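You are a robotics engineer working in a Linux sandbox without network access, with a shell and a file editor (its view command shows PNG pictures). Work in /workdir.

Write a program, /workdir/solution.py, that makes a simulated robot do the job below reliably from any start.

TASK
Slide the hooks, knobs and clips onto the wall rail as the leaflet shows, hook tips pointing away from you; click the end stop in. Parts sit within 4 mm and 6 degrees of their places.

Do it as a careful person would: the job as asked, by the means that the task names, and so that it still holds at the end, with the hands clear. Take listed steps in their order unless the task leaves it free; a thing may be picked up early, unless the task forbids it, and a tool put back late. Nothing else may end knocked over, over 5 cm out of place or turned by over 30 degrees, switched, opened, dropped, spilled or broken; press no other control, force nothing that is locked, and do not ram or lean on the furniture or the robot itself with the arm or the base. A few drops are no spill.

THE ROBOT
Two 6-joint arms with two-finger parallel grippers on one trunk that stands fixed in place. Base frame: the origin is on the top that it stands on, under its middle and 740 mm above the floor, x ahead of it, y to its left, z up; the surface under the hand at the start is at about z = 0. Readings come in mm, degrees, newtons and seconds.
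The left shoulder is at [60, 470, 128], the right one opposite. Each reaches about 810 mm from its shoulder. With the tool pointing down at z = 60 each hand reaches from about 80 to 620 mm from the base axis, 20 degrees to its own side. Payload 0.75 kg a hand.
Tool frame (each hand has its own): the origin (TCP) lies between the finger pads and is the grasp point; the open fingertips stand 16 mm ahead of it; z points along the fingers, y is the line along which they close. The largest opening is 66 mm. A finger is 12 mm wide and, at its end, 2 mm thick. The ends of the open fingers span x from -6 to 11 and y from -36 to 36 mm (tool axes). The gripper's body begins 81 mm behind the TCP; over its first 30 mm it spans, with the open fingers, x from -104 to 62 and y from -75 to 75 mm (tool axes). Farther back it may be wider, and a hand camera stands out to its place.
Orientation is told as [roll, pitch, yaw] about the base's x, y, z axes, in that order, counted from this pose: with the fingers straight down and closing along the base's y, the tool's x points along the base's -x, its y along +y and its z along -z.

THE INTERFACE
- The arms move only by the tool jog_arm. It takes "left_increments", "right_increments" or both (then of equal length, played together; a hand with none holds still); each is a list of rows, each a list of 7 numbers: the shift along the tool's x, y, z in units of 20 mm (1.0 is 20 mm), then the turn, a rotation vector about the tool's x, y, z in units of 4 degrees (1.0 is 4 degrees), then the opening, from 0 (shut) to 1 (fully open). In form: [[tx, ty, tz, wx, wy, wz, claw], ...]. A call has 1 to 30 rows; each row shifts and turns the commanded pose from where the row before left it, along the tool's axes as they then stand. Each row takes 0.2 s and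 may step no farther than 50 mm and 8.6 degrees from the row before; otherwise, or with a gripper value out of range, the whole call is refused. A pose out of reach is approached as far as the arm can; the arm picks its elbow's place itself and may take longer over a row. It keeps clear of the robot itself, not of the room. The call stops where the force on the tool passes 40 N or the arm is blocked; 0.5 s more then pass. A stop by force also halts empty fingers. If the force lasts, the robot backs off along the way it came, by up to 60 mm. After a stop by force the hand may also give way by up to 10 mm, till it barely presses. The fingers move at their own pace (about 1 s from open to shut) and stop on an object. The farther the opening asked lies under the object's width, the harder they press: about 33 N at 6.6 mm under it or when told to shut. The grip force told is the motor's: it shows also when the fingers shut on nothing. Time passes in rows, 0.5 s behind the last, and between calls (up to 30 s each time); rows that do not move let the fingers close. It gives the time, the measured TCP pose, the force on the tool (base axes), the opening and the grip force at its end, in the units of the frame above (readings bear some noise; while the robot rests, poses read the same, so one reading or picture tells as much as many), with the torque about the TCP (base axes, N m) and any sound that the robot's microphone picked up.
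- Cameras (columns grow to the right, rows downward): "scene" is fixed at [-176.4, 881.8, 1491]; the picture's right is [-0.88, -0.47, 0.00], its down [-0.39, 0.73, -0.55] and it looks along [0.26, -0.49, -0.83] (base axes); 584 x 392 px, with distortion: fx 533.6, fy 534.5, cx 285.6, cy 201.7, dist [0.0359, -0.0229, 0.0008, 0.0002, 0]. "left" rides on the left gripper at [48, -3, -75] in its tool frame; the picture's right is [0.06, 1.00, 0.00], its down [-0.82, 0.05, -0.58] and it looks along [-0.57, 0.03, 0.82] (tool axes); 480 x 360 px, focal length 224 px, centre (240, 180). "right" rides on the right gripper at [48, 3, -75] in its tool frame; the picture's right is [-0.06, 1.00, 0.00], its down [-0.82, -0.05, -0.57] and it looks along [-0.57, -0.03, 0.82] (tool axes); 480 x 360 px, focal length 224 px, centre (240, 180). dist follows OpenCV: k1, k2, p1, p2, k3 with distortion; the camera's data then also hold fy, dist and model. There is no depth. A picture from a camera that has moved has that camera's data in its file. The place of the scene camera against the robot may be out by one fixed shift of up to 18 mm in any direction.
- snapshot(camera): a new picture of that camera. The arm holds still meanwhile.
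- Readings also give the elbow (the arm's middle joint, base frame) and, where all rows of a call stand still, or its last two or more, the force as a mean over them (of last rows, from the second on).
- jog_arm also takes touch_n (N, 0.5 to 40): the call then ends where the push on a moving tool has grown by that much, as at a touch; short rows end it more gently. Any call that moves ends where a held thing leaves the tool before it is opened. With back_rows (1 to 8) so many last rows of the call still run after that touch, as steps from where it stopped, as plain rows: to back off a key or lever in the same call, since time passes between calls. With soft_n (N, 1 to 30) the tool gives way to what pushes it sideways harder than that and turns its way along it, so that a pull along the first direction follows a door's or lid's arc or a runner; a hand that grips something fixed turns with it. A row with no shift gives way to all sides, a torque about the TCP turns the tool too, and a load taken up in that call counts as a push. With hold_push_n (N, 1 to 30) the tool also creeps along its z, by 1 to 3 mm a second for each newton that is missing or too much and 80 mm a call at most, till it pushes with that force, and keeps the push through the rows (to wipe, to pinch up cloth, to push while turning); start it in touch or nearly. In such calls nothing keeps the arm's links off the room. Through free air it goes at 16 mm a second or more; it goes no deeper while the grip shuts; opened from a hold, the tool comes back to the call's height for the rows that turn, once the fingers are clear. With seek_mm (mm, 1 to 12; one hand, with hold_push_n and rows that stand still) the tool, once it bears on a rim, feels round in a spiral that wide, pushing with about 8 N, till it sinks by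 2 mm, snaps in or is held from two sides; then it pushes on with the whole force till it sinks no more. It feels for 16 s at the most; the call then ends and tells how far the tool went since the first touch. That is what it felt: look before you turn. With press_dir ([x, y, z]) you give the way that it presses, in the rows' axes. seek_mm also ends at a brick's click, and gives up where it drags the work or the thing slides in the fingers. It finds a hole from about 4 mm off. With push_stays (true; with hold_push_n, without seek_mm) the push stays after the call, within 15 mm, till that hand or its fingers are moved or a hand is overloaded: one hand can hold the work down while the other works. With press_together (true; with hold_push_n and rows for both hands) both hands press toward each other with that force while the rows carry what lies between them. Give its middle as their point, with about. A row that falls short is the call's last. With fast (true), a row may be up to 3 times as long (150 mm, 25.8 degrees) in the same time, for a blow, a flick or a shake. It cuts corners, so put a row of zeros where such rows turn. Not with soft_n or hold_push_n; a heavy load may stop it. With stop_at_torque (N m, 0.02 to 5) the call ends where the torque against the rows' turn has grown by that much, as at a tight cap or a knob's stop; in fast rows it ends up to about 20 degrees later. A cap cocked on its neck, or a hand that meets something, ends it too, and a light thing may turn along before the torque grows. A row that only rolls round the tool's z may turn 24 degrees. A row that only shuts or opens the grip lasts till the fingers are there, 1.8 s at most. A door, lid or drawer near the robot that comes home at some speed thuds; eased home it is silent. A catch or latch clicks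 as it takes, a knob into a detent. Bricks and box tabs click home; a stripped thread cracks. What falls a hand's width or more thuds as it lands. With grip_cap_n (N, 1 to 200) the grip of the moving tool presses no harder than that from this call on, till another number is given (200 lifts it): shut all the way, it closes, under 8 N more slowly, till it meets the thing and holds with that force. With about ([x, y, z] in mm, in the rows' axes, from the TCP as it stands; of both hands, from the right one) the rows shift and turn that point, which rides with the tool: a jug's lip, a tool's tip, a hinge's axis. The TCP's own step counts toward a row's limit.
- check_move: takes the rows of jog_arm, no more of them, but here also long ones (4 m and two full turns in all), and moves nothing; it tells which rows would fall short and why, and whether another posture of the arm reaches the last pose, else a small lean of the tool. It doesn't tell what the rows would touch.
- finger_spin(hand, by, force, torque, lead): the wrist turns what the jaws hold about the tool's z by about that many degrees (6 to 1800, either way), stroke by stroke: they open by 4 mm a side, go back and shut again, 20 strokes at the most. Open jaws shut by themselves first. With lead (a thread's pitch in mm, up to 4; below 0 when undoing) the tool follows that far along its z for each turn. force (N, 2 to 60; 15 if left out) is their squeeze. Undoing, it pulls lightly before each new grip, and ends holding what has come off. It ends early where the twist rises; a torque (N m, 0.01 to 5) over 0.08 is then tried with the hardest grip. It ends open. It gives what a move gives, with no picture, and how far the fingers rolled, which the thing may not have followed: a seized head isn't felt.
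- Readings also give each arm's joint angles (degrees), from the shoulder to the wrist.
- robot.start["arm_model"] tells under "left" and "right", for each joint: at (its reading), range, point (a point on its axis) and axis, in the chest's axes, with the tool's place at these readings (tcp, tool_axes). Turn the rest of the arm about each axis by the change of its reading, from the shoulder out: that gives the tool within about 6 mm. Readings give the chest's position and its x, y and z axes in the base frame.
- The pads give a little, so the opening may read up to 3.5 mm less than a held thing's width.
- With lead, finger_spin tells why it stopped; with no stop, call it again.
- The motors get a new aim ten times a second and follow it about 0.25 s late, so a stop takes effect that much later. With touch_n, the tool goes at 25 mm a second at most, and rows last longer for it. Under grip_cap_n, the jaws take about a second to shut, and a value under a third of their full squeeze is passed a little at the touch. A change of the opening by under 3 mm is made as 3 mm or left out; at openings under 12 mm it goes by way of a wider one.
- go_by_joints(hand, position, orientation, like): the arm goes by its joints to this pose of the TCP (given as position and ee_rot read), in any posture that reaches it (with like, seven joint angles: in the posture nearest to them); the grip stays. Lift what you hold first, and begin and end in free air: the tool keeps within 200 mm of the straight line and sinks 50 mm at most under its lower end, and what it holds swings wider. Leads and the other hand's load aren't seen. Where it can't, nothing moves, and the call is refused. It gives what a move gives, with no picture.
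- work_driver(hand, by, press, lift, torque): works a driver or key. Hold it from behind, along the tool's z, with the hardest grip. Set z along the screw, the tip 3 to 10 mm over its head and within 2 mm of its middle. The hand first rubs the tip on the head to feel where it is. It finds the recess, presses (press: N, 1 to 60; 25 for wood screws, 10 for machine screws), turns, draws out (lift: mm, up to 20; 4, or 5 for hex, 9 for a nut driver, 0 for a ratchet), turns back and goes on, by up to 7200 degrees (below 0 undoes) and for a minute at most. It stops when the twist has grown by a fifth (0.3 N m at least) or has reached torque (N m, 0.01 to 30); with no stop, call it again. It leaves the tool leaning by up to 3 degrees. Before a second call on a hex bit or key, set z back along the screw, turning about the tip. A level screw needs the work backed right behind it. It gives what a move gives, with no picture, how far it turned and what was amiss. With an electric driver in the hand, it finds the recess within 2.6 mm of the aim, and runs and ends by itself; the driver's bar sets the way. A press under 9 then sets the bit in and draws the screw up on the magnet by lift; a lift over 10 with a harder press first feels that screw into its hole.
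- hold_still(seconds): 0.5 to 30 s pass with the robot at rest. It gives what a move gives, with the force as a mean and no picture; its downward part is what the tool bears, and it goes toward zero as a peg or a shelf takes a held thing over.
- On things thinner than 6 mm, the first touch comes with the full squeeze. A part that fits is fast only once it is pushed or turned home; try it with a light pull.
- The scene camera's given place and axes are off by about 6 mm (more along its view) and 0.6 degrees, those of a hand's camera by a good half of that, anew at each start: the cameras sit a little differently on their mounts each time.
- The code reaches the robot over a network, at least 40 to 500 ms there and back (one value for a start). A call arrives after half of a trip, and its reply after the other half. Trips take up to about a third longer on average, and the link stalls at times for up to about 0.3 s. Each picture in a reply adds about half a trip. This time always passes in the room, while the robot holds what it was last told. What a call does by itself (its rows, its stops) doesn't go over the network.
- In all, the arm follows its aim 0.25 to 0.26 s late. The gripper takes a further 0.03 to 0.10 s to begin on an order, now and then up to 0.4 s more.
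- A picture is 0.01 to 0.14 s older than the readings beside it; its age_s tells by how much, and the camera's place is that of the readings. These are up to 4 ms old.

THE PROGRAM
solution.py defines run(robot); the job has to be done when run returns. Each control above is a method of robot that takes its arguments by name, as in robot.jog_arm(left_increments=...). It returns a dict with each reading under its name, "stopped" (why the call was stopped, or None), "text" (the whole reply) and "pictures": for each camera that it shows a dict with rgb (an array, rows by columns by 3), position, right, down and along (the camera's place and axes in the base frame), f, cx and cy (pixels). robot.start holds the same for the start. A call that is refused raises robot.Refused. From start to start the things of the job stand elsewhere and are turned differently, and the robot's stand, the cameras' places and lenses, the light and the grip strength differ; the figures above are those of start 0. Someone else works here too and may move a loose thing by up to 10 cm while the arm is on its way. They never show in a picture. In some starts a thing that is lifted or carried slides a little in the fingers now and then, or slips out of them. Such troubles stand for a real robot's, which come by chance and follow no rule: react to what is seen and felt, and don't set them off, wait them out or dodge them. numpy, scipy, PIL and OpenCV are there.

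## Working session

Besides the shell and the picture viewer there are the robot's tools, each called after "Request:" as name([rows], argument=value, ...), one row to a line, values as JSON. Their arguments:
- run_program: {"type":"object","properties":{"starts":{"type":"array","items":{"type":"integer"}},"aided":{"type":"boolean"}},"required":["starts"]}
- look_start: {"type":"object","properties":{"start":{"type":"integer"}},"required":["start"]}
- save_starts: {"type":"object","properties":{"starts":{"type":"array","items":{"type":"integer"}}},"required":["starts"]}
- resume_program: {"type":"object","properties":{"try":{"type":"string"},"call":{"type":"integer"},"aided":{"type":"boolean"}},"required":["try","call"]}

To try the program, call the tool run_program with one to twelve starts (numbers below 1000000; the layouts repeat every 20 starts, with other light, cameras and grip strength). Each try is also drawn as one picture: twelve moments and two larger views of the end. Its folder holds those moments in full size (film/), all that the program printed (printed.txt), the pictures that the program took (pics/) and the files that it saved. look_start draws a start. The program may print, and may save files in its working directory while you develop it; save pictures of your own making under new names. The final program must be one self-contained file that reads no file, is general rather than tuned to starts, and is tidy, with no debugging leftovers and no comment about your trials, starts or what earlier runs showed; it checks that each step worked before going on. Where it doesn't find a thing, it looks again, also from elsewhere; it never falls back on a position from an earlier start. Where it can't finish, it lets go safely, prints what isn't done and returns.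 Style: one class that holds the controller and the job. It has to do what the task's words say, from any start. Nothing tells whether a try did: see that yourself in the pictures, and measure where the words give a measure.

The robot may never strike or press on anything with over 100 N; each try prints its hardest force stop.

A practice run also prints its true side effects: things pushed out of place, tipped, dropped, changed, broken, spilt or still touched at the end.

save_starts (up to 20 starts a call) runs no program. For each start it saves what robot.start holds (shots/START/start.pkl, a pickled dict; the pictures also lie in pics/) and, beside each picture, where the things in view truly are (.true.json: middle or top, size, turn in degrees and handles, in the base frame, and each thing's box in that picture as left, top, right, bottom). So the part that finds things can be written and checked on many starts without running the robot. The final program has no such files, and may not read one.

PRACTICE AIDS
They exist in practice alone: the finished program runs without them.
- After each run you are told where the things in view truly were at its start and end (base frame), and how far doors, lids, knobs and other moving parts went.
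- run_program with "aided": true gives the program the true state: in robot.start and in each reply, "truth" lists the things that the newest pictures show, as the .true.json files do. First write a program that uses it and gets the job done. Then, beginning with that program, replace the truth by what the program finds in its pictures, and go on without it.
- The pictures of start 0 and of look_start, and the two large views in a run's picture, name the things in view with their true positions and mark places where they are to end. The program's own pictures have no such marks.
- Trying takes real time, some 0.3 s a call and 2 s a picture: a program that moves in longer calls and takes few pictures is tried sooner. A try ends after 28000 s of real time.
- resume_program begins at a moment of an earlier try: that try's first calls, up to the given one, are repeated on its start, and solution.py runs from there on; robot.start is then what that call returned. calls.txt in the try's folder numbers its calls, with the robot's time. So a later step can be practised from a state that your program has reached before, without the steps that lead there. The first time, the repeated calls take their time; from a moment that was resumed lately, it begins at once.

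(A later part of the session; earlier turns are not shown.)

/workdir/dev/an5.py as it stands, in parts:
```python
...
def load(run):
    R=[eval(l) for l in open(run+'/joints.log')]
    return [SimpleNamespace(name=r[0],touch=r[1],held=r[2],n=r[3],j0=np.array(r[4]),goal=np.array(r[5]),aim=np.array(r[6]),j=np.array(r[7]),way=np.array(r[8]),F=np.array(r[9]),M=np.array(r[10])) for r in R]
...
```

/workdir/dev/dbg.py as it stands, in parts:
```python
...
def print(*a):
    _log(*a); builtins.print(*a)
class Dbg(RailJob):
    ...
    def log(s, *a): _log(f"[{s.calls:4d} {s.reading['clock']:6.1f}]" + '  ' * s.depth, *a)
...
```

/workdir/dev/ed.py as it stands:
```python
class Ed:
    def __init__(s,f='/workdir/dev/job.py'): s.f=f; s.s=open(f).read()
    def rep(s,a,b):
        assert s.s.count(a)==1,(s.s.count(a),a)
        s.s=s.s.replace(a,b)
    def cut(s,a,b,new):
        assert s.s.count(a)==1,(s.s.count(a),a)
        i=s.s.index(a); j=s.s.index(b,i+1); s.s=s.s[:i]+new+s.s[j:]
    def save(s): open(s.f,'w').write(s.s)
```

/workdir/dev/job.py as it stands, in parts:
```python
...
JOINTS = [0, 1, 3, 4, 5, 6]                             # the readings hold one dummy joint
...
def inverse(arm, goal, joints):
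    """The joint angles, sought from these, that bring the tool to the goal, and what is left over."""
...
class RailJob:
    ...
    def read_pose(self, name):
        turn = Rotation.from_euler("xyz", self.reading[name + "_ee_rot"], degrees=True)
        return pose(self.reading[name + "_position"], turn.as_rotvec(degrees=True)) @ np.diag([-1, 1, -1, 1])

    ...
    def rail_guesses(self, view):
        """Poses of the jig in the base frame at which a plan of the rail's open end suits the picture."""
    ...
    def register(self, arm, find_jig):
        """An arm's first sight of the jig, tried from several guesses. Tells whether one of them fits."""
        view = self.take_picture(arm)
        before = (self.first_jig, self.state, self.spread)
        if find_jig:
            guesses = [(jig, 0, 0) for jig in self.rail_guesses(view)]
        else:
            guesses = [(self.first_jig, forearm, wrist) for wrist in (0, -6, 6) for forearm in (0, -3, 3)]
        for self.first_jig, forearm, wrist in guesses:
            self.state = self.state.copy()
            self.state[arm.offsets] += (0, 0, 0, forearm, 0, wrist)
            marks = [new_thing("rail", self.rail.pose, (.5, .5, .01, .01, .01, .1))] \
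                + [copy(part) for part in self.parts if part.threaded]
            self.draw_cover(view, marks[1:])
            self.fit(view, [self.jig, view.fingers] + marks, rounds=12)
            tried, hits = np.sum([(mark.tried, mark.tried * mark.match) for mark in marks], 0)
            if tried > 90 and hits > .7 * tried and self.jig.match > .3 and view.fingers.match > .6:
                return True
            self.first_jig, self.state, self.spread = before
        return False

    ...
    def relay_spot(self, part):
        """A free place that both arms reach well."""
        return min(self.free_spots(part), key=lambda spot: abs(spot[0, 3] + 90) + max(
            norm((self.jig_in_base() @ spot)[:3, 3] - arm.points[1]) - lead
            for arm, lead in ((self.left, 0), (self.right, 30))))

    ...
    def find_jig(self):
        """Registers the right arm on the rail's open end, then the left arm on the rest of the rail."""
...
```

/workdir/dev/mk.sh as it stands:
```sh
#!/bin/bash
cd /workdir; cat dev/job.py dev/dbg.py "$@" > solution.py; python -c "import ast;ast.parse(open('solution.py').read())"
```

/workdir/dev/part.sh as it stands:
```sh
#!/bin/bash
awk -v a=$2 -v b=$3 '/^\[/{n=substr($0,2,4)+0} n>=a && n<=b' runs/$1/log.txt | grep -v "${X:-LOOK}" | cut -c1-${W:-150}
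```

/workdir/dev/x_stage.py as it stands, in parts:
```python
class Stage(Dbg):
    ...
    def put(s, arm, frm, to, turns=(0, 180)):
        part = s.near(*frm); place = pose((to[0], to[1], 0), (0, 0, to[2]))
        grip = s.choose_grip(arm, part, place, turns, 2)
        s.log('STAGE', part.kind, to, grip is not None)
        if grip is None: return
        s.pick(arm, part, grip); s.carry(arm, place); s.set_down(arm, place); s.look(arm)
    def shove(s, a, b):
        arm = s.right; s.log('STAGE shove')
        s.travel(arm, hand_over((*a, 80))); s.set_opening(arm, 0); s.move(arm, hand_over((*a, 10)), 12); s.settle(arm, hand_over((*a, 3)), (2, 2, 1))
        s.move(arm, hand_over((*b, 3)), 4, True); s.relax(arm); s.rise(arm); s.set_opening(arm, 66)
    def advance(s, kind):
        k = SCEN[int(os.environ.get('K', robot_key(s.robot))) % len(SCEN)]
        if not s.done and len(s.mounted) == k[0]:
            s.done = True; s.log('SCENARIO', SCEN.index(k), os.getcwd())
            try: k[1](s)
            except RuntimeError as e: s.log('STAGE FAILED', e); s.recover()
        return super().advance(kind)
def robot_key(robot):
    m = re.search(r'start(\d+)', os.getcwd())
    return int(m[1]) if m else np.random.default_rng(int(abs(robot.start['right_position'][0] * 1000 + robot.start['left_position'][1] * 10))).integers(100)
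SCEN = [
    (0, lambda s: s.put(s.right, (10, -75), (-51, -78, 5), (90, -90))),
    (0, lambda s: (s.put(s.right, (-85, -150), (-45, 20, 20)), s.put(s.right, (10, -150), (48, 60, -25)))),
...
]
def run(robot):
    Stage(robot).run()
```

Request:
run_program(starts=[36,37,38,39,34,35], aided=true)

```text
start 36: the program ran to its end; ended at 947 s after 711 calls; force stops 0; side effects: none; picture: runs/022_start36/film.png
truly, at the start (base frame, mm): broom clip middle [455.0, 320.0, 48.0], turned -90.0 degrees; sliding hook middle [292.0, -170.0, 47.0], turned -90.0 degrees; sliding knob middle [310.0, 395.0, 43.0], turned -90.0 degrees; sliding hook middle [387.0, -245.0, 47.0], turned -90.0 degrees; broom clip middle [310.0, 320.0, 48.0], turned -90.0 degrees; sliding hook middle [387.0, -170.0, 47.0], turned -90.0 degrees; sliding knob middle [290.0, -245.0, 43.0], turned -90.0 degrees; sliding hook middle [457.0, 395.0, 47.0], turned -90.0 degrees; end stop middle [475.0, -207.0, 30.0], turned -90.0 degrees; wall rail middle [375.0, 75.0, 31.0], turned -90.0 degrees; hook rail jig board middle [375.0, 75.0, 17.0], turned -90.0 degrees; hook rail leaflet middle [640.0, 75.0, 133.0], turned -90.0 degrees
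truly, at the end (base frame, mm): broom clip middle [375.0, 75.0, 53.0], turned -90.0 degrees; sliding hook middle [378.0, -27.0, 52.0], turned -90.0 degrees; sliding knob middle [376.0, 5.0, 48.0], turned -90.0 degrees; sliding hook middle [377.0, 177.0, 52.0], turned -90.0 degrees; broom clip middle [374.0, 215.0, 53.0], turned -90.0 degrees; sliding hook middle [378.0, 37.0, 52.0], turned -90.0 degrees; sliding knob middle [375.0, 145.0, 48.0], turned -90.0 degrees; sliding hook middle [377.0, 113.0, 52.0], turned -90.0 degrees; end stop middle [376.0, -68.0, 31.0], turned -89.0 degrees; folded yellow t-shirt middle [315.0, -472.0, 31.0], turned -89.0 degrees; folded yellow t-shirt middle [325.0, -468.0, 10.0], turned -91.0 degrees; wall rail middle [375.0, 75.0, 31.0], turned -90.0 degrees; yellow t-shirt middle [610.0, -466.0, 28.0], its own corners (two of the hem, then the upper outer ends) [[547.0, -448.0, 2.0], [576.0, -535.0, 2.0], [606.0, -562.0, 1.0], [566.0, -384.0, 1.0]], the middle of its top edge [710.0, -487.0, 2.0], 20% lying open; hook rail jig board middle [375.0, 75.0, 17.0], turned -90.0 degrees; hook rail leaflet middle [640.0, 75.0, 133.0], turned -90.0 degrees
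Trying again: the hook isn't where it was
Done: all parts are on the rail and the end stop has clicked in.

start 37: the program ran to its end; ended at 1140 s after 741 calls; force stops 0; side effects: none; picture: runs/022_start37/film.png
truly, at the start (base frame, mm): broom clip middle [455.0, 320.0, 48.0], turned -90.0 degrees; sliding hook middle [292.0, -170.0, 47.0], turned -90.0 degrees; sliding knob middle [310.0, 395.0, 43.0], turned -90.0 degrees; sliding hook middle [387.0, -245.0, 47.0], turned -90.0 degrees; broom clip middle [310.0, 320.0, 48.0], turned -90.0 degrees; sliding hook middle [387.0, -170.0, 47.0], turned -90.0 degrees; sliding knob middle [290.0, -245.0, 43.0], turned -90.0 degrees; sliding hook middle [457.0, 395.0, 47.0], turned -90.0 degrees; end stop middle [475.0, -207.0, 30.0], turned -90.0 degrees; wall rail middle [375.0, 75.0, 31.0], turned -90.0 degrees; hook rail jig board middle [375.0, 75.0, 17.0], turned -90.0 degrees; hook rail leaflet middle [640.0, 75.0, 133.0], turned -90.0 degrees
truly, at the end (base frame, mm): broom clip middle [374.0, 216.0, 53.0], turned -90.0 degrees; sliding hook middle [378.0, 38.0, 52.0], turned -90.0 degrees; sliding knob middle [376.0, 5.0, 48.0], turned -90.0 degrees; sliding hook middle [377.0, 178.0, 52.0], turned -90.0 degrees; broom clip middle [375.0, 76.0, 53.0], turned -90.0 degrees; sliding hook middle [377.0, 114.0, 52.0], turned -90.0 degrees; sliding knob middle [375.0, 146.0, 48.0], turned -90.0 degrees; sliding hook middle [377.0, -27.0, 52.0], turned -90.0 degrees; end stop middle [376.0, -68.0, 31.0], turned -90.0 degrees; folded yellow t-shirt middle [315.0, -472.0, 31.0], turned -89.0 degrees; folded yellow t-shirt middle [325.0, -468.0, 10.0], turned -91.0 degrees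; wall rail middle [375.0, 76.0, 31.0], turned -90.0 degrees; yellow t-shirt middle [610.0, -466.0, 28.0], its own corners (two of the hem, then the upper outer ends) [[547.0, -448.0, 2.0], [576.0, -535.0, 2.0], [606.0, -562.0, 1.0], [566.0, -384.0, 1.0]], the middle of its top edge [710.0, -487.0, 2.0], 20% lying open; hook rail jig board middle [375.0, 75.0, 17.0], turned -90.0 degrees; hook rail leaflet middle [640.0, 75.0, 133.0], turned -90.0 degrees
Trying again: the clip has slid in the fingers
Done: all parts are on the rail and the end stop has clicked in.

start 38: the program ran to its end; ended at 279 s after 202 calls; force stops 0; side effects: none; picture: runs/022_start38/film.png
truly, at the start (base frame, mm): broom clip middle [455.0, 320.0, 48.0], turned -90.0 degrees; sliding hook middle [292.0, -170.0, 47.0], turned -90.0 degrees; sliding knob middle [310.0, 395.0, 43.0], turned -90.0 degrees; sliding hook middle [387.0, -245.0, 47.0], turned -90.0 degrees; broom clip middle [310.0, 320.0, 48.0], turned -90.0 degrees; sliding hook middle [387.0, -170.0, 47.0], turned -90.0 degrees; sliding knob middle [290.0, -245.0, 43.0], turned -90.0 degrees; sliding hook middle [457.0, 395.0, 47.0], turned -90.0 degrees; end stop middle [475.0, -207.0, 30.0], turned -90.0 degrees; wall rail middle [375.0, 75.0, 31.0], turned -90.0 degrees; hook rail jig board middle [375.0, 75.0, 17.0], turned -90.0 degrees; hook rail leaflet middle [640.0, 75.0, 133.0], turned -90.0 degrees
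truly, at the end (base frame, mm): broom clip middle [455.0, 320.0, 48.0], turned -90.0 degrees; sliding hook middle [292.0, -170.0, 47.0], turned -90.0 degrees; sliding knob middle [310.0, 395.0, 43.0], turned -90.0 degrees; sliding hook middle [387.0, -245.0, 47.0], turned -90.0 degrees; broom clip middle [374.0, 215.0, 53.0], turned -90.0 degrees; sliding hook middle [377.0, 177.0, 52.0], turned -89.0 degrees; sliding knob middle [290.0, -245.0, 43.0], turned -90.0 degrees; sliding hook middle [457.0, 395.0, 47.0], turned -90.0 degrees; end stop middle [475.0, -207.0, 30.0], turned -90.0 degrees; folded yellow t-shirt middle [315.0, -472.0, 31.0], turned -89.0 degrees; folded yellow t-shirt middle [325.0, -468.0, 10.0], turned -91.0 degrees; wall rail middle [375.0, 75.0, 31.0], turned -90.0 degrees; hook rail jig board middle [375.0, 75.0, 17.0], turned -90.0 degrees; yellow t-shirt middle [610.0, -466.0, 28.0], its own corners (two of the hem, then the upper outer ends) [[547.0, -448.0, 2.0], [576.0, -535.0, 2.0], [606.0, -562.0, 1.0], [566.0, -384.0, 1.0]], the middle of its top edge [710.0, -487.0, 2.0], 20% lying open
Trying again: the left arm was stopped: out of reach
Trying again: the left arm was stopped: out of reach
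Trying again: the left arm was stopped: out of reach
Trying again: the left arm was stopped: out of reach
Trying again: the left arm was stopped: out of reach
Trying again: the left arm was stopped: out of reach
Trying again: the left arm was stopped: out of reach
Trying again: the left arm was stopped: out of reach
Trying again: the left arm was stopped: out of reach
Trying again: the left arm was stopped: out of reach
Trying again: the left arm was stopped: out of reach
Trying again: the left arm was stopped: out of reach
Trying again: the left arm was stopped: out of reach
Trying again: the left arm was stopped: out of reach
Not done, as it went wrong too often. Still to fit: knob, hook, clip, hook, knob, hook, end stop.
Not parked: the left arm was stopped: out of reach

start 39: the program ran to its end; ended at 1999 s after 1648 calls; force stops 0; side effects: none; picture: runs/022_start39/film.png
truly, at the start (base frame, mm): broom clip middle [455.0, 320.0, 48.0], turned -90.0 degrees; sliding hook middle [292.0, -170.0, 47.0], turned -90.0 degrees; sliding knob middle [310.0, 395.0, 43.0], turned -90.0 degrees; sliding hook middle [387.0, -245.0, 47.0], turned -90.0 degrees; broom clip middle [310.0, 320.0, 48.0], turned -90.0 degrees; sliding hook middle [387.0, -170.0, 47.0], turned -90.0 degrees; sliding knob middle [290.0, -245.0, 43.0], turned -90.0 degrees; sliding hook middle [457.0, 395.0, 47.0], turned -90.0 degrees; end stop middle [475.0, -207.0, 30.0], turned -90.0 degrees; wall rail middle [375.0, 75.0, 31.0], turned -90.0 degrees; hook rail jig board middle [375.0, 75.0, 17.0], turned -90.0 degrees; hook rail leaflet middle [640.0, 75.0, 133.0], turned -90.0 degrees
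truly, at the end (base frame, mm): broom clip middle [378.0, 103.0, 53.0], turned -90.0 degrees; sliding hook middle [380.0, 141.0, 52.0], turned -90.0 degrees; sliding knob middle [378.0, 192.0, 48.0], turned -90.0 degrees; sliding hook middle [381.0, 65.0, 52.0], turned -90.0 degrees; broom clip middle [378.0, 262.0, 53.0], turned -90.0 degrees; sliding hook middle [380.0, 224.0, 52.0], turned -90.0 degrees; sliding knob middle [379.0, 33.0, 48.0], turned -90.0 degrees; sliding hook middle [381.0, 1.0, 52.0], turned -90.0 degrees; end stop middle [380.0, -40.0, 35.0], turned -90.0 degrees; folded yellow t-shirt middle [315.0, -472.0, 31.0], turned -89.0 degrees; folded yellow t-shirt middle [325.0, -468.0, 10.0], turned -91.0 degrees; wall rail middle [378.0, 122.0, 31.0], turned -90.0 degrees; hook rail jig board middle [379.0, 122.0, 17.0], turned -90.0 degrees; yellow t-shirt middle [610.0, -466.0, 28.0], its own corners (two of the hem, then the upper outer ends) [[547.0, -448.0, 2.0], [576.0, -535.0, 2.0], [606.0, -562.0, 1.0], [566.0, -384.0, 1.0]], the middle of its top edge [710.0, -487.0, 2.0], 20% lying open; hook rail leaflet middle [640.0, 75.0, 133.0], turned -90.0 degrees
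Trying again: the clip isn't where it was
Trying again: the hook isn't where it was
Trying again: the clip isn't where it was
Trying again: the hook isn't where it was
Trying again: the hook isn't where it was
Trying again: the end stop doesn't click in
Trying again: the end stop doesn't click in
Trying again: the end stop doesn't click in
Trying again: the end stop doesn't click in
Trying again: the end stop doesn't click in
Trying again: the end stop doesn't click in
Trying again: the end stop doesn't click in
Trying again: the end stop doesn't click in
Trying again: the end stop doesn't click in
Trying again: the end stop doesn't click in
Trying again: the end stop doesn't click in
Trying again: the end stop doesn't click in
Trying again: the end stop doesn't click in
Trying again: the end stop doesn't click in
Not done, as it went wrong too often. Still to fit: end stop.

start 34: the program ran to its end; ended at 907 s after 681 calls; force stops 0; side effects: none; picture: runs/022_start34/film.png
truly, at the start (base frame, mm): broom clip middle [455.0, 320.0, 48.0], turned -90.0 degrees; sliding hook middle [292.0, -170.0, 47.0], turned -90.0 degrees; sliding knob middle [310.0, 395.0, 43.0], turned -90.0 degrees; sliding hook middle [387.0, -245.0, 47.0], turned -90.0 degrees; broom clip middle [310.0, 320.0, 48.0], turned -90.0 degrees; sliding hook middle [387.0, -170.0, 47.0], turned -90.0 degrees; sliding knob middle [290.0, -245.0, 43.0], turned -90.0 degrees; sliding hook middle [457.0, 395.0, 47.0], turned -90.0 degrees; end stop middle [475.0, -207.0, 30.0], turned -90.0 degrees; wall rail middle [375.0, 75.0, 31.0], turned -90.0 degrees; hook rail jig board middle [375.0, 75.0, 17.0], turned -90.0 degrees; hook rail leaflet middle [640.0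, 75.0, 133.0], turned -90.0 degrees
truly, at the end (base frame, mm): broom clip middle [375.0, 76.0, 53.0], turned -90.0 degrees; sliding hook middle [377.0, 178.0, 52.0], turned -90.0 degrees; sliding knob middle [376.0, 6.0, 48.0], turned -90.0 degrees; sliding hook middle [378.0, 38.0, 52.0], turned -90.0 degrees; broom clip middle [374.0, 216.0, 53.0], turned -90.0 degrees; sliding hook middle [378.0, -26.0, 52.0], turned -90.0 degrees; sliding knob middle [375.0, 146.0, 48.0], turned -90.0 degrees; sliding hook middle [378.0, 114.0, 52.0], turned -90.0 degrees; end stop middle [376.0, -68.0, 31.0], turned -90.0 degrees; folded yellow t-shirt middle [315.0, -472.0, 31.0], turned -89.0 degrees; folded yellow t-shirt middle [325.0, -468.0, 10.0], turned -91.0 degrees; wall rail middle [375.0, 76.0, 31.0], turned -90.0 degrees; yellow t-shirt middle [610.0, -466.0, 28.0], its own corners (two of the hem, then the upper outer ends) [[547.0, -448.0, 2.0], [576.0, -535.0, 2.0], [606.0, -562.0, 1.0], [566.0, -383.0, 1.0]], the middle of its top edge [710.0, -487.0, 2.0], 20% lying open; hook rail jig board middle [375.0, 75.0, 17.0], turned -90.0 degrees; hook rail leaflet middle [640.0, 75.0, 133.0], turned -90.0 degrees
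Done: all parts are on the rail and the end stop has clicked in.

start 35: the program ran to its end; ended at 71 s after 46 calls; force stops 0; side effects: none; picture: runs/022_start35/film.png
truly, at the start (base frame, mm): broom clip middle [455.0, 320.0, 48.0], turned -90.0 degrees; sliding hook middle [292.0, -170.0, 47.0], turned -90.0 degrees; sliding knob middle [310.0, 395.0, 43.0], turned -90.0 degrees; sliding hook middle [387.0, -245.0, 47.0], turned -90.0 degrees; broom clip middle [310.0, 320.0, 48.0], turned -90.0 degrees; sliding hook middle [387.0, -170.0, 47.0], turned -90.0 degrees; sliding knob middle [290.0, -245.0, 43.0], turned -90.0 degrees; sliding hook middle [457.0, 395.0, 47.0], turned -90.0 degrees; end stop middle [475.0, -207.0, 30.0], turned -90.0 degrees; wall rail middle [375.0, 75.0, 31.0], turned -90.0 degrees; hook rail jig board middle [375.0, 75.0, 17.0], turned -90.0 degrees; hook rail leaflet middle [640.0, 75.0, 133.0], turned -90.0 degrees
truly, at the end (base frame, mm): broom clip middle [455.0, 320.0, 48.0], turned -90.0 degrees; sliding hook middle [292.0, -170.0, 47.0], turned -90.0 degrees; sliding knob middle [310.0, 395.0, 43.0], turned -90.0 degrees; sliding hook middle [387.0, -245.0, 47.0], turned -90.0 degrees; broom clip middle [310.0, 320.0, 48.0], turned -90.0 degrees; sliding hook middle [387.0, -170.0, 47.0], turned -90.0 degrees; sliding knob middle [290.0, -245.0, 43.0], turned -90.0 degrees; sliding hook middle [457.0, 395.0, 47.0], turned -90.0 degrees; end stop middle [475.0, -207.0, 30.0], turned -90.0 degrees; folded yellow t-shirt middle [315.0, -472.0, 31.0], turned -89.0 degrees; wall rail middle [375.0, 75.0, 31.0], turned -90.0 degrees; folded yellow t-shirt middle [325.0, -468.0,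 10.0], turned -91.0 degrees; hook rail jig board middle [375.0, 75.0, 17.0], turned -90.0 degrees; hook rail leaflet middle [640.0, 75.0, 133.0], turned -90.0 degrees; yellow t-shirt middle [610.0, -466.0, 28.0], its own corners (two of the hem, then the upper outer ends) [[547.0, -448.0, 2.0], [576.0, -535.0, 2.0], [606.0, -562.0, 1.0], [566.0, -383.0, 1.0]], the middle of its top edge [710.0, -487.0, 2.0], 20% lying open
Trying again: the left arm was stopped: out of reach
Trying again: the left arm was stopped: out of reach
Trying again: the left arm was stopped: out of reach
Trying again: the left arm was stopped: out of reach
Trying again: the left arm was stopped: out of reach
Trying again: the left arm was stopped: out of reach
Trying again: the left arm was stopped: out of reach
Trying again: the left arm was stopped: out of reach
Trying again: the left arm was stopped: out of reach
Trying again: the left arm was stopped: out of reach
Trying again: the left arm was stopped: out of reach
Trying again: the left arm was stopped: out of reach
Trying again: the left arm was stopped: out of reach
Trying again: the left arm was stopped: out of reach
Not done, as it went wrong too often. Still to fit: clip, hook, knob, hook, clip, hook, knob, hook, end stop.
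Not parked: the left arm was stopped: out of reach
```

```bash
cd /workdir; grep -h SCENARIO runs/022_*/log.txt; W=330 dev/part.sh 022_start35 24 36; tail -3 runs/022_start35/joints.log; python - <<'EOF'
import pickle,numpy as np
s=pickle.load(open('/workdir/shots/35/start.pkl','rb')); print(s['arm_model']['left']['range'],s['arm_model']['right']['range'])
EOF
```

```text
[ 120  167.5] SCENARIO 4 /workdir/runs/022_start34
[  27   44.9] SCENARIO 5 /workdir/runs/022_start35
[  27   44.3] SCENARIO 0 /workdir/runs/022_start36
[  27   51.2] SCENARIO 1 /workdir/runs/022_start37
[ 183  244.0] SCENARIO 2 /workdir/runs/022_start38
[ 308  388.0] SCENARIO 3 /workdir/runs/022_start39
[  24   42.5]     move left [ 60. 380. 115.] err [ 0.1 -1.4 -2.4] [-0.1 -0.1  0.2] F [3.5, -2.2, 1.0] lag [-0.1 -0.6  0.2 -0.   0.1  0. ]
[  25   42.5]          NEW hook [ 80.3 491.2  -0.   -0.    0.   -0.1] 1.00/1.00
[  26   44.9]     move left [-60. 380. 115.] err [-1.1  0.3  1.7] [0.3 0.  0. ] F [2.2, -1.0, 0.6] lag [-0.1  0.1 -0.   0.1 -0.1 -0.1]
[  27   44.9]          NEW knob [-65.8 491.2  -0.    0.    0.    0.4] 0.96/1.00
[  27   44.9] SCENARIO 5 /workdir/runs/022_start35
[  27   44.9] STAGE clip (-28, 418, 8) True
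[  27   44.9] PICK left clip [ 80.4 416.3  -0.2] tips [0. 0. 5.] z axis [   0.   -0. -100.] y axis [-0. -1.  0.] clearance 14.9
[  29   55.3]   move left [ 80.4 416.3  81. ] err [-1.2 -1.1 -3.8] [-0.1 -0.6 24.2] F [-3.0, 1.3, -0.7] lag [ 0.1 -0.6 -0.  -0.2 -0.  -3. ]
[  30   55.3] STAGE FAILED the rail isn't where it was
[  30   55.3] LET_GO left
[  30   55.3] LET_GO right
[  30   55.3] ADVANCE clip
[  30   55.3]   PICK left clip [-65.3 415.8   0.2] tips [0. 0. 5.] z axis [  -0.   -0. -100.] y axis [-1.  0.  0.] clearance 46.0
[  31   57.7]     TEXT ['left hand out of reach, approached as far as the arm can: row 3 (row 3: joint 6 at its end (1 is at the shoulder); short by 2.0 mm and 4.0 degrees)']
Trying again: the left arm was stopped: out of reach
[  31   57.7] LET_GO left
[  31   57.7] LET_GO right
[  31   57.7] FIND_JIG
[  31   57.7]   PARK left
[  32   58.6]     TEXT ['left hand out of reach, approached as far as the arm can: row 1 (row 1: joint 6 at its end (1 is at the shoulder); short by 7.0 mm and 5.0 degrees)']
Trying again: the left arm was stopped: out of reach
[  32   58.6] LET_GO left
[  32   58.6] LET_GO right
[  32   58.6] FIND_JIG
[  32   58.6]   PARK left
[  33   59.4]     TEXT ['left hand out of reach, approached as far as the arm can: row 1 (row 1: joint 6 at its end (1 is at the shoulder); short by 7.0 mm and 5.0 degrees)']
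Trying again: the left arm was stopped: out of reach
[  33   59.4] LET_GO left
[  33   59.4] LET_GO right
[  33   59.4] FIND_JIG
[  33   59.4]   PARK left
[  34   60.2]     TEXT ['left hand out of reach, approached as far as the arm can: row 1 (row 1: joint 6 at its end (1 is at the shoulder); short by 7.0 mm and 5.0 degrees)']
Trying again: the left arm was stopped: out of reach
[  34   60.2] LET_GO left
[  34   60.2] LET_GO right
[  34   60.2] FIND_JIG
[  34   60.2]   PARK left
[  35   61.2]     TEXT ['left hand out of reach, approached as far as the arm can: row 1 (row 1: joint 6 at its end (1 is at the shoulder); short by 7.0 mm and 5.0 degrees)']
Trying again: the left arm was stopped: out of reach
[  35   61.2] LET_GO left
[  35   61.2] LET_GO right
[  35   61.2] FIND_JIG
[  35   61.2]   PARK left
[  36   62.0]     TEXT ['left hand out of reach, approached as far as the arm can: row 1 (row 1: joint 6 at its end (1 is at the shoulder); short by 6.0 mm and 5.0 degrees)']
Trying again: the left arm was stopped: out of reach
[  36   62.0] LET_GO left
[  36   62.0] LET_GO right
[  36   62.0] FIND_JIG
[  36   62.0]   PARK left
['left', 0, 0, 10, [22.271, 13.11, 94.27, 1.755, 74.534, 175.0], [17.369, -12.084, 101.587, 4.494, 92.024, 108.901], [22.712, 12.998, 94.347, 1.245, 74.713, 175.0], [22.712, 12.998, 94.347, 1.245, 74.713, 175.0], [0.0, 0.0, 0.0, 0.0, 0.0, 0.0], [3.6, -1.8, 0.0], [-0.03, -0.02, 0.03]]
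['left', 0, 0, 10, [22.712, 12.998, 94.347, 1.245, 74.713, 175.0], [17.369, -12.084, 101.587, 4.494, 92.024, 108.901], [22.892, 12.871, 94.244, 1.027, 74.86, 175.0], [22.892, 12.871, 94.244, 1.027, 74.86, 175.0], [0.0, 0.0, 0.0, 0.0, 0.0, 0.0], [2.7, -1.2, -0.6], [-0.02, 0.01, 0.0]]
['right', 0, 0, 1, [19.614, -12.559, 101.717, -0.926, 88.622, -73.104], [20.924, -12.0, 101.295, -1.595, 89.109, -72.533], [21.893, -10.295, 100.069, -2.667, 89.935, -71.586], [21.166, -11.121, 100.911, -1.735, 89.513, -72.263], [1.0, 1.0, -1.0, -1.0, 1.0, 1.0], [-1.7, -2.2, -2.3], [0.06, -0.04, -0.03]]
[[-175.0, 175.0], [-104.0, 70.0], [0.0, 0.0], [2.0, 178.0], [-175.0, 175.0], [-105.0, 126.0], [-175.0, 175.0]] [[-175.0, 175.0], [-104.0, 70.0], [0.0, 0.0], [2.0, 178.0], [-175.0, 175.0], [-105.0, 126.0], [-175.0, 175.0]]
```

```bash
cd /workdir; sed -n 13,15p runs/022_start35/joints.log | cut -c1-260; W=260 X=nudge dev/part.sh 022_start39 308 400 | grep -v "TRUE\|held\|move" | head -70
```

```text
['left', 0, 0, 5, [39.876, 32.458, 58.175, 4.709, 91.275, 131.08], [23.75, 12.462, 88.739, 4.369, 80.172, 114.634], [23.703, 11.235, 89.342, 4.242, 79.81, 114.494], [23.914, 12.783, 88.746, 4.376, 79.99, 114.632], [-1.0, -1.0, 1.0, -1.0, -1.0, -1.0], [3.5, -2.
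['left', 0, 0, 4, [23.853, 12.753, 88.874, 4.401, 79.884, 114.643], [33.16, -6.497, 112.467, 4.455, 75.277, 124.089], [33.334, -7.788, 113.019, 4.332, 75.013, 124.291], [33.312, -6.952, 112.631, 4.316, 75.319, 124.229], [1.0, -1.0, 1.0, -1.0, -1.0, 1.0], [2.2,
['left', 0, 0, 41, [33.349, -6.967, 112.697, 4.323, 75.184, 124.268], [18.509, 14.955, 91.703, 4.401, 74.698, -160.735], [18.418, 15.747, 91.371, 4.295, 74.875, -160.892], [18.496, 15.39, 91.825, 4.588, 74.682, 175.0], [-1.0, 1.0, -1.0, -1.0, 1.0, -1.0], [-3.0
[ 308  388.0]     LOOK 120 left 0.16s shift [-0.1  0.3 -0.9  0.2  0.2  0. ] jig 0.81 rail 0.98/44 [-0.7  1.3 -0. ] J [ 4.8 11.5  0.4] fing 1.00 | hook 0.67/0.87 [ -0.7 273.1  -0. ] | knob 0.95/1.00 [ -0.7 240.6  -0. ]
[ 308  388.0] ADVANCE knob
[ 308  388.0] SCENARIO 3 /workdir/runs/022_start39
[ 308  388.0] STAGE shove
[ 308  388.0] PARK left
[ 319  411.5] ADVANCE hook
[ 319  411.5]   PICK right hook [-85.6 -75.5  -0. ] tips [0.  2.5 5. ] z axis [ -0.  17. -98.] y axis [-1.  0.  0.] clearance 45.6
[ 321  414.9]     LOOK 121 right 0.33s shift [-0.1  5.1  1.  -0.3 -0.1  0.4] jig 0.34 rail 0.63/65 [0.1 1.3 0. ] J [ 5.7 11.5  0.5] fing 0.98 | hook 0.93/1.00 [-84.9 -30.3  -0.4]
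[ 321  414.9]          LOST hook [-85.6 -75.5  -0.1   0.    0.   -0. ] 0.00/1.00
[ 321  414.9]          NEW hook [-84.9 -30.3  -0.    0.    0.   -0.4] 0.93/1.00
Trying again: the hook isn't where it was
[ 321  414.9] LET_GO left
[ 321  414.9] LET_GO right
[ 321  414.9] ADVANCE hook
[ 321  414.9]   PICK right hook [-84.9 -30.3  -0.4] tips [0.  2.5 5. ] z axis [ -0.  17. -98.] y axis [-1.  0.  0.] clearance 40.3
[ 323  417.4]     LOOK 122 right 0.10s shift [-0.  -0.  -1.3  0.2  0.1 -0.1] jig 0.27 rail 0.53/70 [0.8 1.3 0.1] J [ 6.3 11.8  0.5] fing 1.00 | hook 0.96/1.00 [-84.9 -30.4   0.1]
[ 325  419.2]     LOOK 123 right 0.11s shift [-0.1  0.3  0.2  0.1 -0.1 -0. ] jig 0.27 rail 0.60/73 [1.  1.3 0.1] J [ 6.5 11.8  0.5] fing 1.00 | hook 0.92/1.00 [-84.9 -30.6   0. ]
[ 327  421.4]     LOOK 124 right 0.12s shift [ 0.1  0.1  0.5 -0.1 -0.1  0.1] jig 0.31 rail 0.68/41 [1.  1.3 0.1] J [ 6.9 11.9  0.5] fing 1.00 | hook 0.99/0.99 [-85.  -30.8  -0. ]
[ 329  423.2]     LOOK 125 right 0.11s shift [-0.1 -0.  -0.2 -0.1 -0.   0.1] jig 0.38 rail 0.67/43 [0.9 1.3 0. ] J [ 6.9 11.9  0.6] fing 0.93 | hook 1.00/1.00 [-84.9 -31.    0.1]
[ 332  426.0]     LOOK 126 right 0.09s shift [-0.2  0.2 -0.1 -0.   0.1 -0.1] jig 0.41 rail 0.33/18 [0.9 1.3 0. ] J [ 7.  12.   0.6] fing 0.00
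[ 332  426.0]   THREAD right
[ 332  426.0]     CARRY right 
[ 334  427.7]       LOOK 127 right 0.10s shift [-0.   0.  -0.3 -0.  -0.  -0. ] jig 0.42 rail 0.38/16 [1.  1.3 0. ] J [ 7.2 12.   0.6] fing 0.00
[ 336  430.3]       LOOK 128 right 0.10s shift [-0.2 -2.1  0.4  0.1 -0.1 -0.1] jig 0.05 rail 0.41/80 [0.9 1.3 0. ] J [ 7.1 12.1  0.6] fing 0.00
[ 336  430.3]     LAND right 27.0 
[ 338  431.9]       LOOK 129 right 0.10s shift [-0.1 -0.1 -0.3 -0.  -0.   0. ] jig 0.07 rail 0.44/84 [ 0.8  1.3 -0. ] J [ 7.  12.2  0.6] fing 0.00
[ 344  438.9]       LOOK 130 right 0.10s shift [-0.3  0.2 -0.3  0.  -0.  -0. ] jig 0.07 rail 0.46/87 [ 0.8  1.3 -0. ] J [ 7.  12.2  0.6] fing 0.00
[ 347  442.8]     LOOK 131 right 0.10s shift [ 1.5 -0.   0.2 -0.   0.5  0.1] jig 0.15 rail 0.34/133 [ 1.   1.3 -0. ] J [ 7.1 12.8  0.6] fing 0.00
[ 349  445.2]     LOOK 132 right 0.10s shift [ 0.  -0.2 -0.3  0.   0.  -0. ] jig 0.21 rail 0.42/123 [ 1.   1.3 -0.1] J [ 7.1 13.2  0.6] fing 0.00
[ 349  445.2]   SLIDE right 208.0
[ 351  447.9]     LOOK 133 right 0.13s shift [ 1.4  0.1 -0.7  0.   0.   0.3] jig 0.19 rail 0.93/87 [ 1.2  1.3 -0.2] J [ 7.2 14.2  0.6] fing 0.00
[ 353  449.9]     LOOK 134 right 0.14s shift [ 1.6 -0.  -0.3 -0.2 -0.   0.1] jig 0.15 rail 0.95/78 [ 1.3  1.3 -0.3] J [ 7.3 15.5  0.7] fing 0.00
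[ 353  449.9]     RELEASE right
[ 357  454.9]     LOOK 135 right 0.13s shift [-0.2  0.2 -0.9 -0.1 -0.6 -0.2] jig 0.15 rail 0.92/73 [ 1.   1.3 -0.2] J [ 7.4 16.4  0.7] fing 0.99 | hook 0.97/1.00 [  1.4 107.2  -0.2]
[ 357  454.9] ADVANCE hook
[ 357  454.9]   PICK left hook [  1.4 107.2  -0.2] tips [0. 0. 7.] z axis [  -0.   -0. -100.] y axis [-1.  0.  0.] clearance 109.9
[ 357  454.9]     PARK right
[ 361  463.4]     LOOK 136 left 0.14s shift [ 1.4  1.  -0.6 -0.4  0.   0.3] jig 0.28 rail 0.99/89 [ 0.9  1.3 -0.2] J [ 7.5 16.6  0.7] fing 1.00 | hook 0.99/1.00 [  1.2 108.9  -0.2]
[ 363  465.3]     LOOK 137 left 0.15s shift [-0.2  0.4  0.7  0.1 -0.   0.1] jig 0.19 rail 0.98/92 [ 0.8  1.3 -0.1] J [ 7.6 16.7  0.7] fing 0.99 | hook 0.90/1.00 [  1.  108.9  -0.1]
[ 365  467.3]     LOOK 138 left 0.14s shift [-0.4  0.   0.8  0.  -0.1 -0.1] jig 0.11 rail 0.98/96 [ 0.6  1.3 -0.1] J [ 7.8 16.6  0.7] fing 1.00 | hook 1.00/1.00 [  0.8 108.7  -0.1]
[ 367  469.1]     LOOK 139 left 0.11s shift [-0.5  0.2  0.3  0.2 -0.1  0. ] jig 0.09 rail 1.00/93 [ 0.6  1.3 -0.1] J [ 7.9 16.5  0.7] fing 0.92 | hook 0.94/1.00 [  0.7 108.8  -0.1]
[ 370  471.9]     LOOK 140 left 0.09s shift [-0.3 -0.1 -0.2  0.  -0.  -0. ] jig 0.09 rail 0.99/95 [ 0.6  1.3 -0. ] J [ 7.9 16.5  0.7] fing 0.00
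[ 370  471.9]   SLIDE left 208.0
[ 372  474.2]     LOOK 141 left 0.10s shift [-0.6 -0.9  0.2  0.1 -0.2 -0.4] jig 0.10 rail 0.97/80 [ 0.6  1.3 -0.1] J [ 7.9 16.4  0.7] fing 0.00
[ 374  476.6]     LOOK 142 left 0.11s shift [-0.6  0.6  0.6  0.1  0.3  0. ] jig 0.05 rail 0.94/63 [ 0.4  1.3 -0.1] J [ 7.9 16.3  0.7] fing 0.00
[ 376  478.6]     LOOK 143 left 0.11s shift [-0.3  0.4  0.3  0.  -0.2  0.1] jig 0.04 rail 0.89/65 [ 0.2  1.3 -0. ] J [ 8.  16.2  0.7] fing 0.00 | knob 0.10/0.90 [  0.3 255.   -0. ]
[ 378  480.7]     LOOK 144 left 0.11s shift [ 0.4  0.3  0.6 -0.1  0.3 -0. ] jig 0.05 rail 0.83/65 [ 0.1  1.3 -0. ] J [ 8.  16.4  0.7] fing 0.00 | knob 0.18/0.83 [  0.2 257.   -0. ]
[ 378  480.7]     RELEASE left
[ 382  485.6]     LOOK 145 left 0.35s shift [ 0.5 -0.  -0.8 -0.1  0.1  0.3] jig 0.23 rail 0.91/47 [-0.1  1.3 -0.1] J [ 8.1 16.7  0.7] fing 1.00 | knob 0.32/1.00 [  0.1 257.8  -0.1] | hook 0.96/1.00 [  0.1 210.   -0.1]
[ 382  485.6] ADVANCE hook
[ 382  485.6] ADVANCE clip
[ 382  485.6]   PICK left clip [ 77.5 417.2  -0.3] tips [0. 0. 5.] z axis [  -0.   -0. -100.] y axis [-1.  0.  0.] clearance 47.2
[ 384  489.1]     LOOK 146 left 0.61s shift [-2.   0.5  0.6  0.2  0.  -0.3] jig 0.52 rail 0.00/0 [-0.1  1.3 -0.1] J [ 8.2 16.5  0.7] fing 0.96 | clip 0.98/1.00 [ 80.6 457.2  -0.2]
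[ 384  489.1]          LOST clip [ 78.2 417.3  -0.1  -0.   -0.   -1. ] 0.04/1.00
[ 384  489.1]          LOST hook [ 79.7 491.1   0.   -0.   -0.   -0.3] 0.02/1.00
[ 384  489.1]          NEW clip [ 80.6 457.2  -0.    0.   -0.   -0.2] 0.98/1.00
[ 384  489.1]          NEW hook [ 80.4 532.2  -0.   -0.    0.   -0.3] 0.93/1.00
Trying again: the clip isn't where it was
[ 384  489.1] LET_GO left
[ 384  489.1] LET_GO right
[ 384  489.1] ADVANCE clip
[ 384  489.1]   PICK left clip [ 80.6 457.2  -0.2] tips [0. 0. 5.] z axis [  -0.   -0. -100.] y axis [-1.  0.  0.] clearance 48.8
[ 386  491.8]     LOOK 147 left 0.12s shift [-0.2  0.4 -0.2  0.1  0.1 -0. ] jig 0.57 rail 0.00/0 [-0.1  1.3 -0.1] J [ 8.3 16.4  0.7] fing 0.95 | clip 0.98/1.00 [ 80.3 456.9  -0.5]
[ 388  493.6]     LOOK 148 left 0.12s shift [-0.3  0.1  0.1  0.1  0.  -0. ] jig 0.53 rail 0.00/0 [-0.1  1.3 -0.1] J [ 8.3 16.4  0.7] fing 0.98 | clip 0.94/1.00 [ 80.2 457.   -0.3]
[ 390  495.7]     LOOK 149 left 0.12s shift [-0.3 -0.3  0.4  0.  -0.1 -0. ] jig 0.55 rail 0.00/0 [-0.1  1.3 -0.1] J [ 8.3 16.3  0.7] fing 0.94 | clip 0.88/1.00 [ 80.4 456.9  -0.1]
[ 393  498.8]     LOOK 150 left 0.11s shift [-0.5 -0.1  0.2  0.1  0.  -0.1] jig 0.56 rail 0.00/0 [-0.1  1.3 -0.1] J [ 8.3 16.2  0.7] fing 0.84 | clip 0.91/1.00 [ 80.5 456.9  -0.1]
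[ 396  501.6]     LOOK 151 left 0.10s shift [-0.3 -0.4  0.3  0.   0.  -0. ] jig 0.82 rail 0.00/0 [-0.1  1.3 -0.1] J [ 8.3 16.1  0.7] fing 0.00
[ 396  501.6]   CARRY left 
[ 398  503.3]     LOOK 152 left 0.10s shift [-0.2  0.3  0.3  0.  -0.   0. ] jig 0.83 rail 0.00/0 [-0.1  1.3 -0.1] J [ 8.3 16.1  0.7] fing 0.00
[ 400  506.7]     LOOK 153 left 0.24s shift [ 0.   1.   0.3  0.1 -0.  -0. ] jig 0.14 rail 0.00/55 [-0.3  1.3 -0.3] J [ 8.5 16.2  0.7] fing 0.00
```

```bash
cd /workdir; cat > /tmp/e5.py <<'EOF'
import sys; sys.path.insert(0,'dev')
from ed import Ed
e=Ed()
e.rep('''            arm.joints = inverse(arm, self.read_pose(arm.name), arm.joints)[0]
''','''            arm.joints = self.read_joints(arm)
''')
e.rep('''            joints=np.array(start[name + "_joint angles"])[JOINTS],
''','')
e.rep("arm.joints = arm.last_seen = arm.aim = inverse(arm, arm.command, arm.joints)[0]","arm.joints = arm.last_seen = arm.aim = self.read_joints(arm)")
e.rep('''    def listen(self''','''    def read_joints(self, arm):
        return inverse(arm, self.read_pose(arm.name), np.array(self.reading[arm.name + "_joint angles"])[JOINTS])[0]

    def listen(self''')
e.rep("(2000, self.left, (90, -90), self.relay_spot(part))","(2000, self.left, (-90, 90), self.relay_spot(part))")
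e.save()
EOF
python /tmp/e5.py; python - <<'EOF'
import re,glob,numpy as np
for pat in ('runs/019_*','runs/020_*','runs/022_start39'):
    J=[]
    for d in glob.glob(pat):
        for l in open(d+'/log.txt'):
            m=re.search(r'LOOK.*jig ([\d.]+) rail ([\d.]+)/(\d+)',l)
            if m: J.append([float(x) for x in m.groups()])
    J=np.array(J); print(pat,len(J),np.percentile(J[:,0],[1,5,10,25,50]),np.percentile(J[J[:,2]>60,1],[.1,1,5,25,50]),((J[:,2]>60)&(J[:,:2].max(1)<.4)).sum())
EOF
grep "LOOK" runs/022_start39/log.txt | awk 'NR%25==0' | cut -c1-140 | tail -22; grep -n "PICK\|SCENARIO\|STAGE" runs/022_start3[467]/log.txt | cut -c1-170 | grep -v "y axis \[-1.  0.  0.\] clearance [0-9][0-9][0-9]*\.[0-9]"
```

```text
runs/019_* 2944 [0.41 0.47 0.5  0.58 0.67] [0.3104 0.47   0.64   0.83   0.91  ] 0
runs/020_* 2156 [0.14 0.29 0.45 0.54 0.64] [0.3307 0.477  0.65   0.8    0.9   ] 0
runs/022_start39 660 [0.02 0.04 0.05 0.07 0.12] [0.017 0.06  0.29  0.71  0.88 ] 15
[ 334  427.7]       LOOK 127 right 0.10s shift [-0.   0.  -0.3 -0.  -0.  -0. ] jig 0.42 rail 0.38/16 [1.  1.3 0. ] J [ 7.2 12.   0.6] fing 0
[ 398  503.3]     LOOK 152 left 0.10s shift [-0.2  0.3  0.3  0.  -0.   0. ] jig 0.83 rail 0.00/0 [-0.1  1.3 -0.1] J [ 8.3 16.1  0.7] fing 0.
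[ 469  594.6]     LOOK 177 left 0.12s shift [0.  0.3 0.3 0.  0.2 0.1] jig 0.01 rail 1.00/50 [ 0.9  1.3 -0.4] J [ 8.4 21.   1. ] fing 0.00 | 
[ 528  666.7]     LOOK 202 left 0.12s shift [-0.3  0.8  1.3  0.2 -0.1 -0. ] jig 0.11 rail 1.00/58 [ 0.5  1.6 -0.4] J [ 7.6 25.1  1. ] fing 1
[ 594  742.2]     LOOK 227 left 0.07s shift [-0.1 -0.2  0.3  0.   0.  -0.1] jig 1.00 rail 0.00/0 [-1.2  1.7 -0.2] J [ 8.7 26.   0.8] fing 0.
[ 670  839.0]     LOOK 252 right 0.12s shift [-0.  -0.2  0.1 -0.2 -0.1 -0.2] jig 0.19 rail 0.00/0 [-0.7  1.3 -0.5] J [ 8.3 25.5  0.7] fing 0
[ 729  912.7]     LOOK 277 right 0.25s shift [-0.2  0.1  0.1 -0.  -0.1  0. ] jig 0.27 rail 0.00/17 [-0.7  1.3 -0.5] J [ 7.5 25.9  0.4] fing 
[ 789  984.1]     LOOK 302 right 0.13s shift [ 0.1  0.   0.1 -0.1 -0.   0.1] jig 0.06 rail 0.00/34 [-0.3  1.3 -0.6] J [ 6.7 25.8  0.2] fing 
[ 848 1055.3]       LOOK 327 right 0.12s shift [-0.   0.1 -0.3 -0.  -0.1  0. ] jig 0.13 rail 0.00/26 [-0.3  1.3 -0.6] J [ 6.7 26.4  0.2] fin
[ 905 1121.6]     LOOK 352 right 0.15s shift [-0.4 -0.  -0.   0.2  0.   0.1] jig 0.01 rail 0.00/32 [-0.   1.3 -0.6] J [ 6.6 26.5  0.2] fing 
[ 966 1194.5]     LOOK 377 right 0.11s shift [-0.   0.2 -0.6 -0.  -0.1  0.1] jig 0.06 rail 0.00/30 [ 0.4  1.3 -0.4] J [ 6.5 26.5  0.2] fing 
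[1029 1271.4]     LOOK 402 right 0.12s shift [-0.  -0.  -0.5  0.1 -0.  -0. ] jig 0.16 rail 0.00/0 [ 0.4  1.3 -0.4] J [ 6.3 26.6  0.2] fing 0
[1089 1345.7]     LOOK 427 right 0.22s shift [-0.7  0.2  0.9  0.1 -0.2 -0.2] jig 0.18 rail 0.00/27 [ 0.4  1.3 -0.4] J [ 6.3 26.9  0.2] fing 
[1150 1419.8]     LOOK 452 right 0.13s shift [-0.1 -0.2  0.  -0.1 -0.1 -0.1] jig 0.08 rail 0.00/32 [ 0.4  1.3 -0.4] J [ 6.2 27.1  0. ] fing 
[1209 1487.2]       LOOK 477 right 0.13s shift [-0.3 -0.1  0.1 -0.1 -0.1  0.1] jig 0.04 rail 0.00/26 [ 0.7  1.3 -0.6] J [ 5.6 27.7  0. ] fin
[1266 1554.0]     LOOK 502 right 0.13s shift [-0.3  0.1  0.1  0.1 -0.   0. ] jig 0.03 rail 0.00/30 [ 0.9  1.3 -0.5] J [ 6.  27.8  0.2] fing 
[1325 1625.0]     LOOK 527 right 0.13s shift [-0.6  0.3 -0.1  0.  -0.   0.1] jig 0.05 rail 0.00/32 [ 1.   1.3 -0.5] J [ 6.1 28.5  0.2] fing 
[1388 1698.4]       LOOK 552 right 0.17s shift [-0.3  0.1 -0.1 -0.  -0.1 -0. ] jig 0.08 rail 0.00/36 [ 1.   1.3 -0.5] J [ 6.2 29.6  0.2] fin
[1449 1771.5]     LOOK 577 right 0.14s shift [-0.4  0.3 -0.  -0.1  0.  -0.1] jig 0.18 rail 0.00/32 [ 0.8  1.3 -0.4] J [ 8.  34.   0.5] fing 
[1507 1836.5]     LOOK 602 right 0.13s shift [-0.2  0.2 -0.3 -0.  -0.1  0. ] jig 0.06 rail 0.00/35 [ 0.8  1.3 -0.4] J [ 8.7 34.7  0.7] fing 
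[1565 1900.0]     LOOK 627 right 0.13s shift [-0.3  0.3 -0.2  0.  -0.1  0.1] jig 0.06 rail 0.00/35 [ 0.8  1.3 -0.4] J [ 9.1 36.   0.9] fing 
[1622 1964.3]     LOOK 652 right 0.13s shift [-0.4  0.1 -0.1  0.1 -0.   0. ] jig 0.06 rail 0.00/36 [ 0.4  1.3 -0.4] J [ 8.8 35.8  0.8] fing 
runs/022_start34/log.txt:203:[ 120  167.5] SCENARIO 4 /workdir/runs/022_start34
runs/022_start34/log.txt:204:[ 120  167.5] STAGE hook (8, -112, 0) True
runs/022_start34/log.txt:240:[ 144  195.7] STAGE stop (50, -78, 15) True
runs/022_start34/log.txt:241:[ 144  195.7] PICK right stop [ 100.5 -112.8    0.2] tips [0. 0. 5.] z axis [   0.   -0. -100.] y axis [-0. -1.  0.] clearance 46.2
runs/022_start34/log.txt:757:[ 478  636.1]   PICK right hook [   8.8 -112.3    0. ] tips [ 0.  -3.5  5. ] z axis [ -0.  17. -98.] y axis [-1.  0.  0.] clearance 3.2
runs/022_start34/log.txt:930:[ 588  780.8]   PICK right hook [  8.8 -75.3   0.2] tips [-2.5  0.   5. ] z axis [-17.  -0. -98.] y axis [-0. -1.  0.] clearance 19.9
runs/022_start36/log.txt:53:[  27   44.3] SCENARIO 0 /workdir/runs/022_start36
runs/022_start36/log.txt:54:[  27   44.3] STAGE hook (-51, -78, 5) True
runs/022_start36/log.txt:55:[  27   44.3] PICK right hook [ 10.1 -75.5   0.2] tips [-2.5  0.   5. ] z axis [-17.  -0. -98.] y axis [-0. -1.  0.] clearance 17.4
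runs/022_start36/log.txt:757:[ 482  638.4]   PICK right hook [-51.3 -77.    4.6] tips [-2.5  0.   5. ] z axis [-17.  -0. -98.] y axis [-0. -1.  0.] clearance 13.8
runs/022_start36/log.txt:785:[ 501  669.7]   PICK right hook [-51.3 -77.1   3.7] tips [-2.5  0.   5. ] z axis [-17.  -0. -98.] y axis [-0. -1.  0.] clearance 14.4
runs/022_start37/log.txt:53:[  27   51.2] SCENARIO 1 /workdir/runs/022_start37
runs/022_start37/log.txt:54:[  27   51.2] STAGE knob (-45, 20, 20) True
runs/022_start37/log.txt:91:[  52   87.2] STAGE hook (48, 60, -25) True
runs/022_start37/log.txt:131:[  77  124.5]   PICK right knob [-44.4  22.   19.7] tips [-2.5  0.   5. ] z axis [-17.  -0. -98.] y axis [-0. -1.  0.] clearance 15.7
runs/022_start37/log.txt:167:[ 102  163.4]   PICK right hook [ 49.4  62.1 -26.3] tips [0.  8.5 5. ] z axis [ -0.  17. -98.] y axis [-1.  0.  0.] clearance 5.8
```

```bash
cd /workdir; cat > /tmp/e6.py <<'EOF'
import sys; sys.path.insert(0,'dev')
from ed import Ed
e=Ed()
e.rep("guesses = [(jig, 0, 0) for jig in self.rail_guesses(view)]","guesses = [(jig, 0, 0) for jig in self.rail_guesses(view) + [self.first_jig]]")
e.save()
s=open('dev/x_stage.py').read()
i=s.index('SCEN = ['); j=s.index('def run(robot)')
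s=s[:i]+'''def lose(s):
    s.jig_found = False; s.find_jig()
SCEN = [
    (2, lambda s: s.put(s.left, (-65, 490), (-48, 225, -10), (-90, 90, 0))),
    (0, lambda s: (s.put(s.left, (80, 415), (-28, 418, 8), (-90, 90)), s.put(s.left, (82, 490), (135, 520, 30)))),
    (7, lose),
    (5, lose),
    (3, lambda s: s.shove((-45, 170), (10, 170))),
    (0, lambda s: s.put(s.left, (80, 415), (-28, 418, 8), (90,))),
]
'''+s[j:]
s=s.replace('''        return super().advance(kind)
''','''        return super().advance(kind)
    def click_stop(s):
        if s.done is True and SCEN[robot_key(s.robot) % len(SCEN)][1] is lose:
            s.done = 2; lose(s)
        return super().click_stop()
''')
open('dev/x_stage.py','w').write(s)
EOF
python /tmp/e6.py; dev/mk.sh dev/x_stage.py
```

```text
(no output)
```

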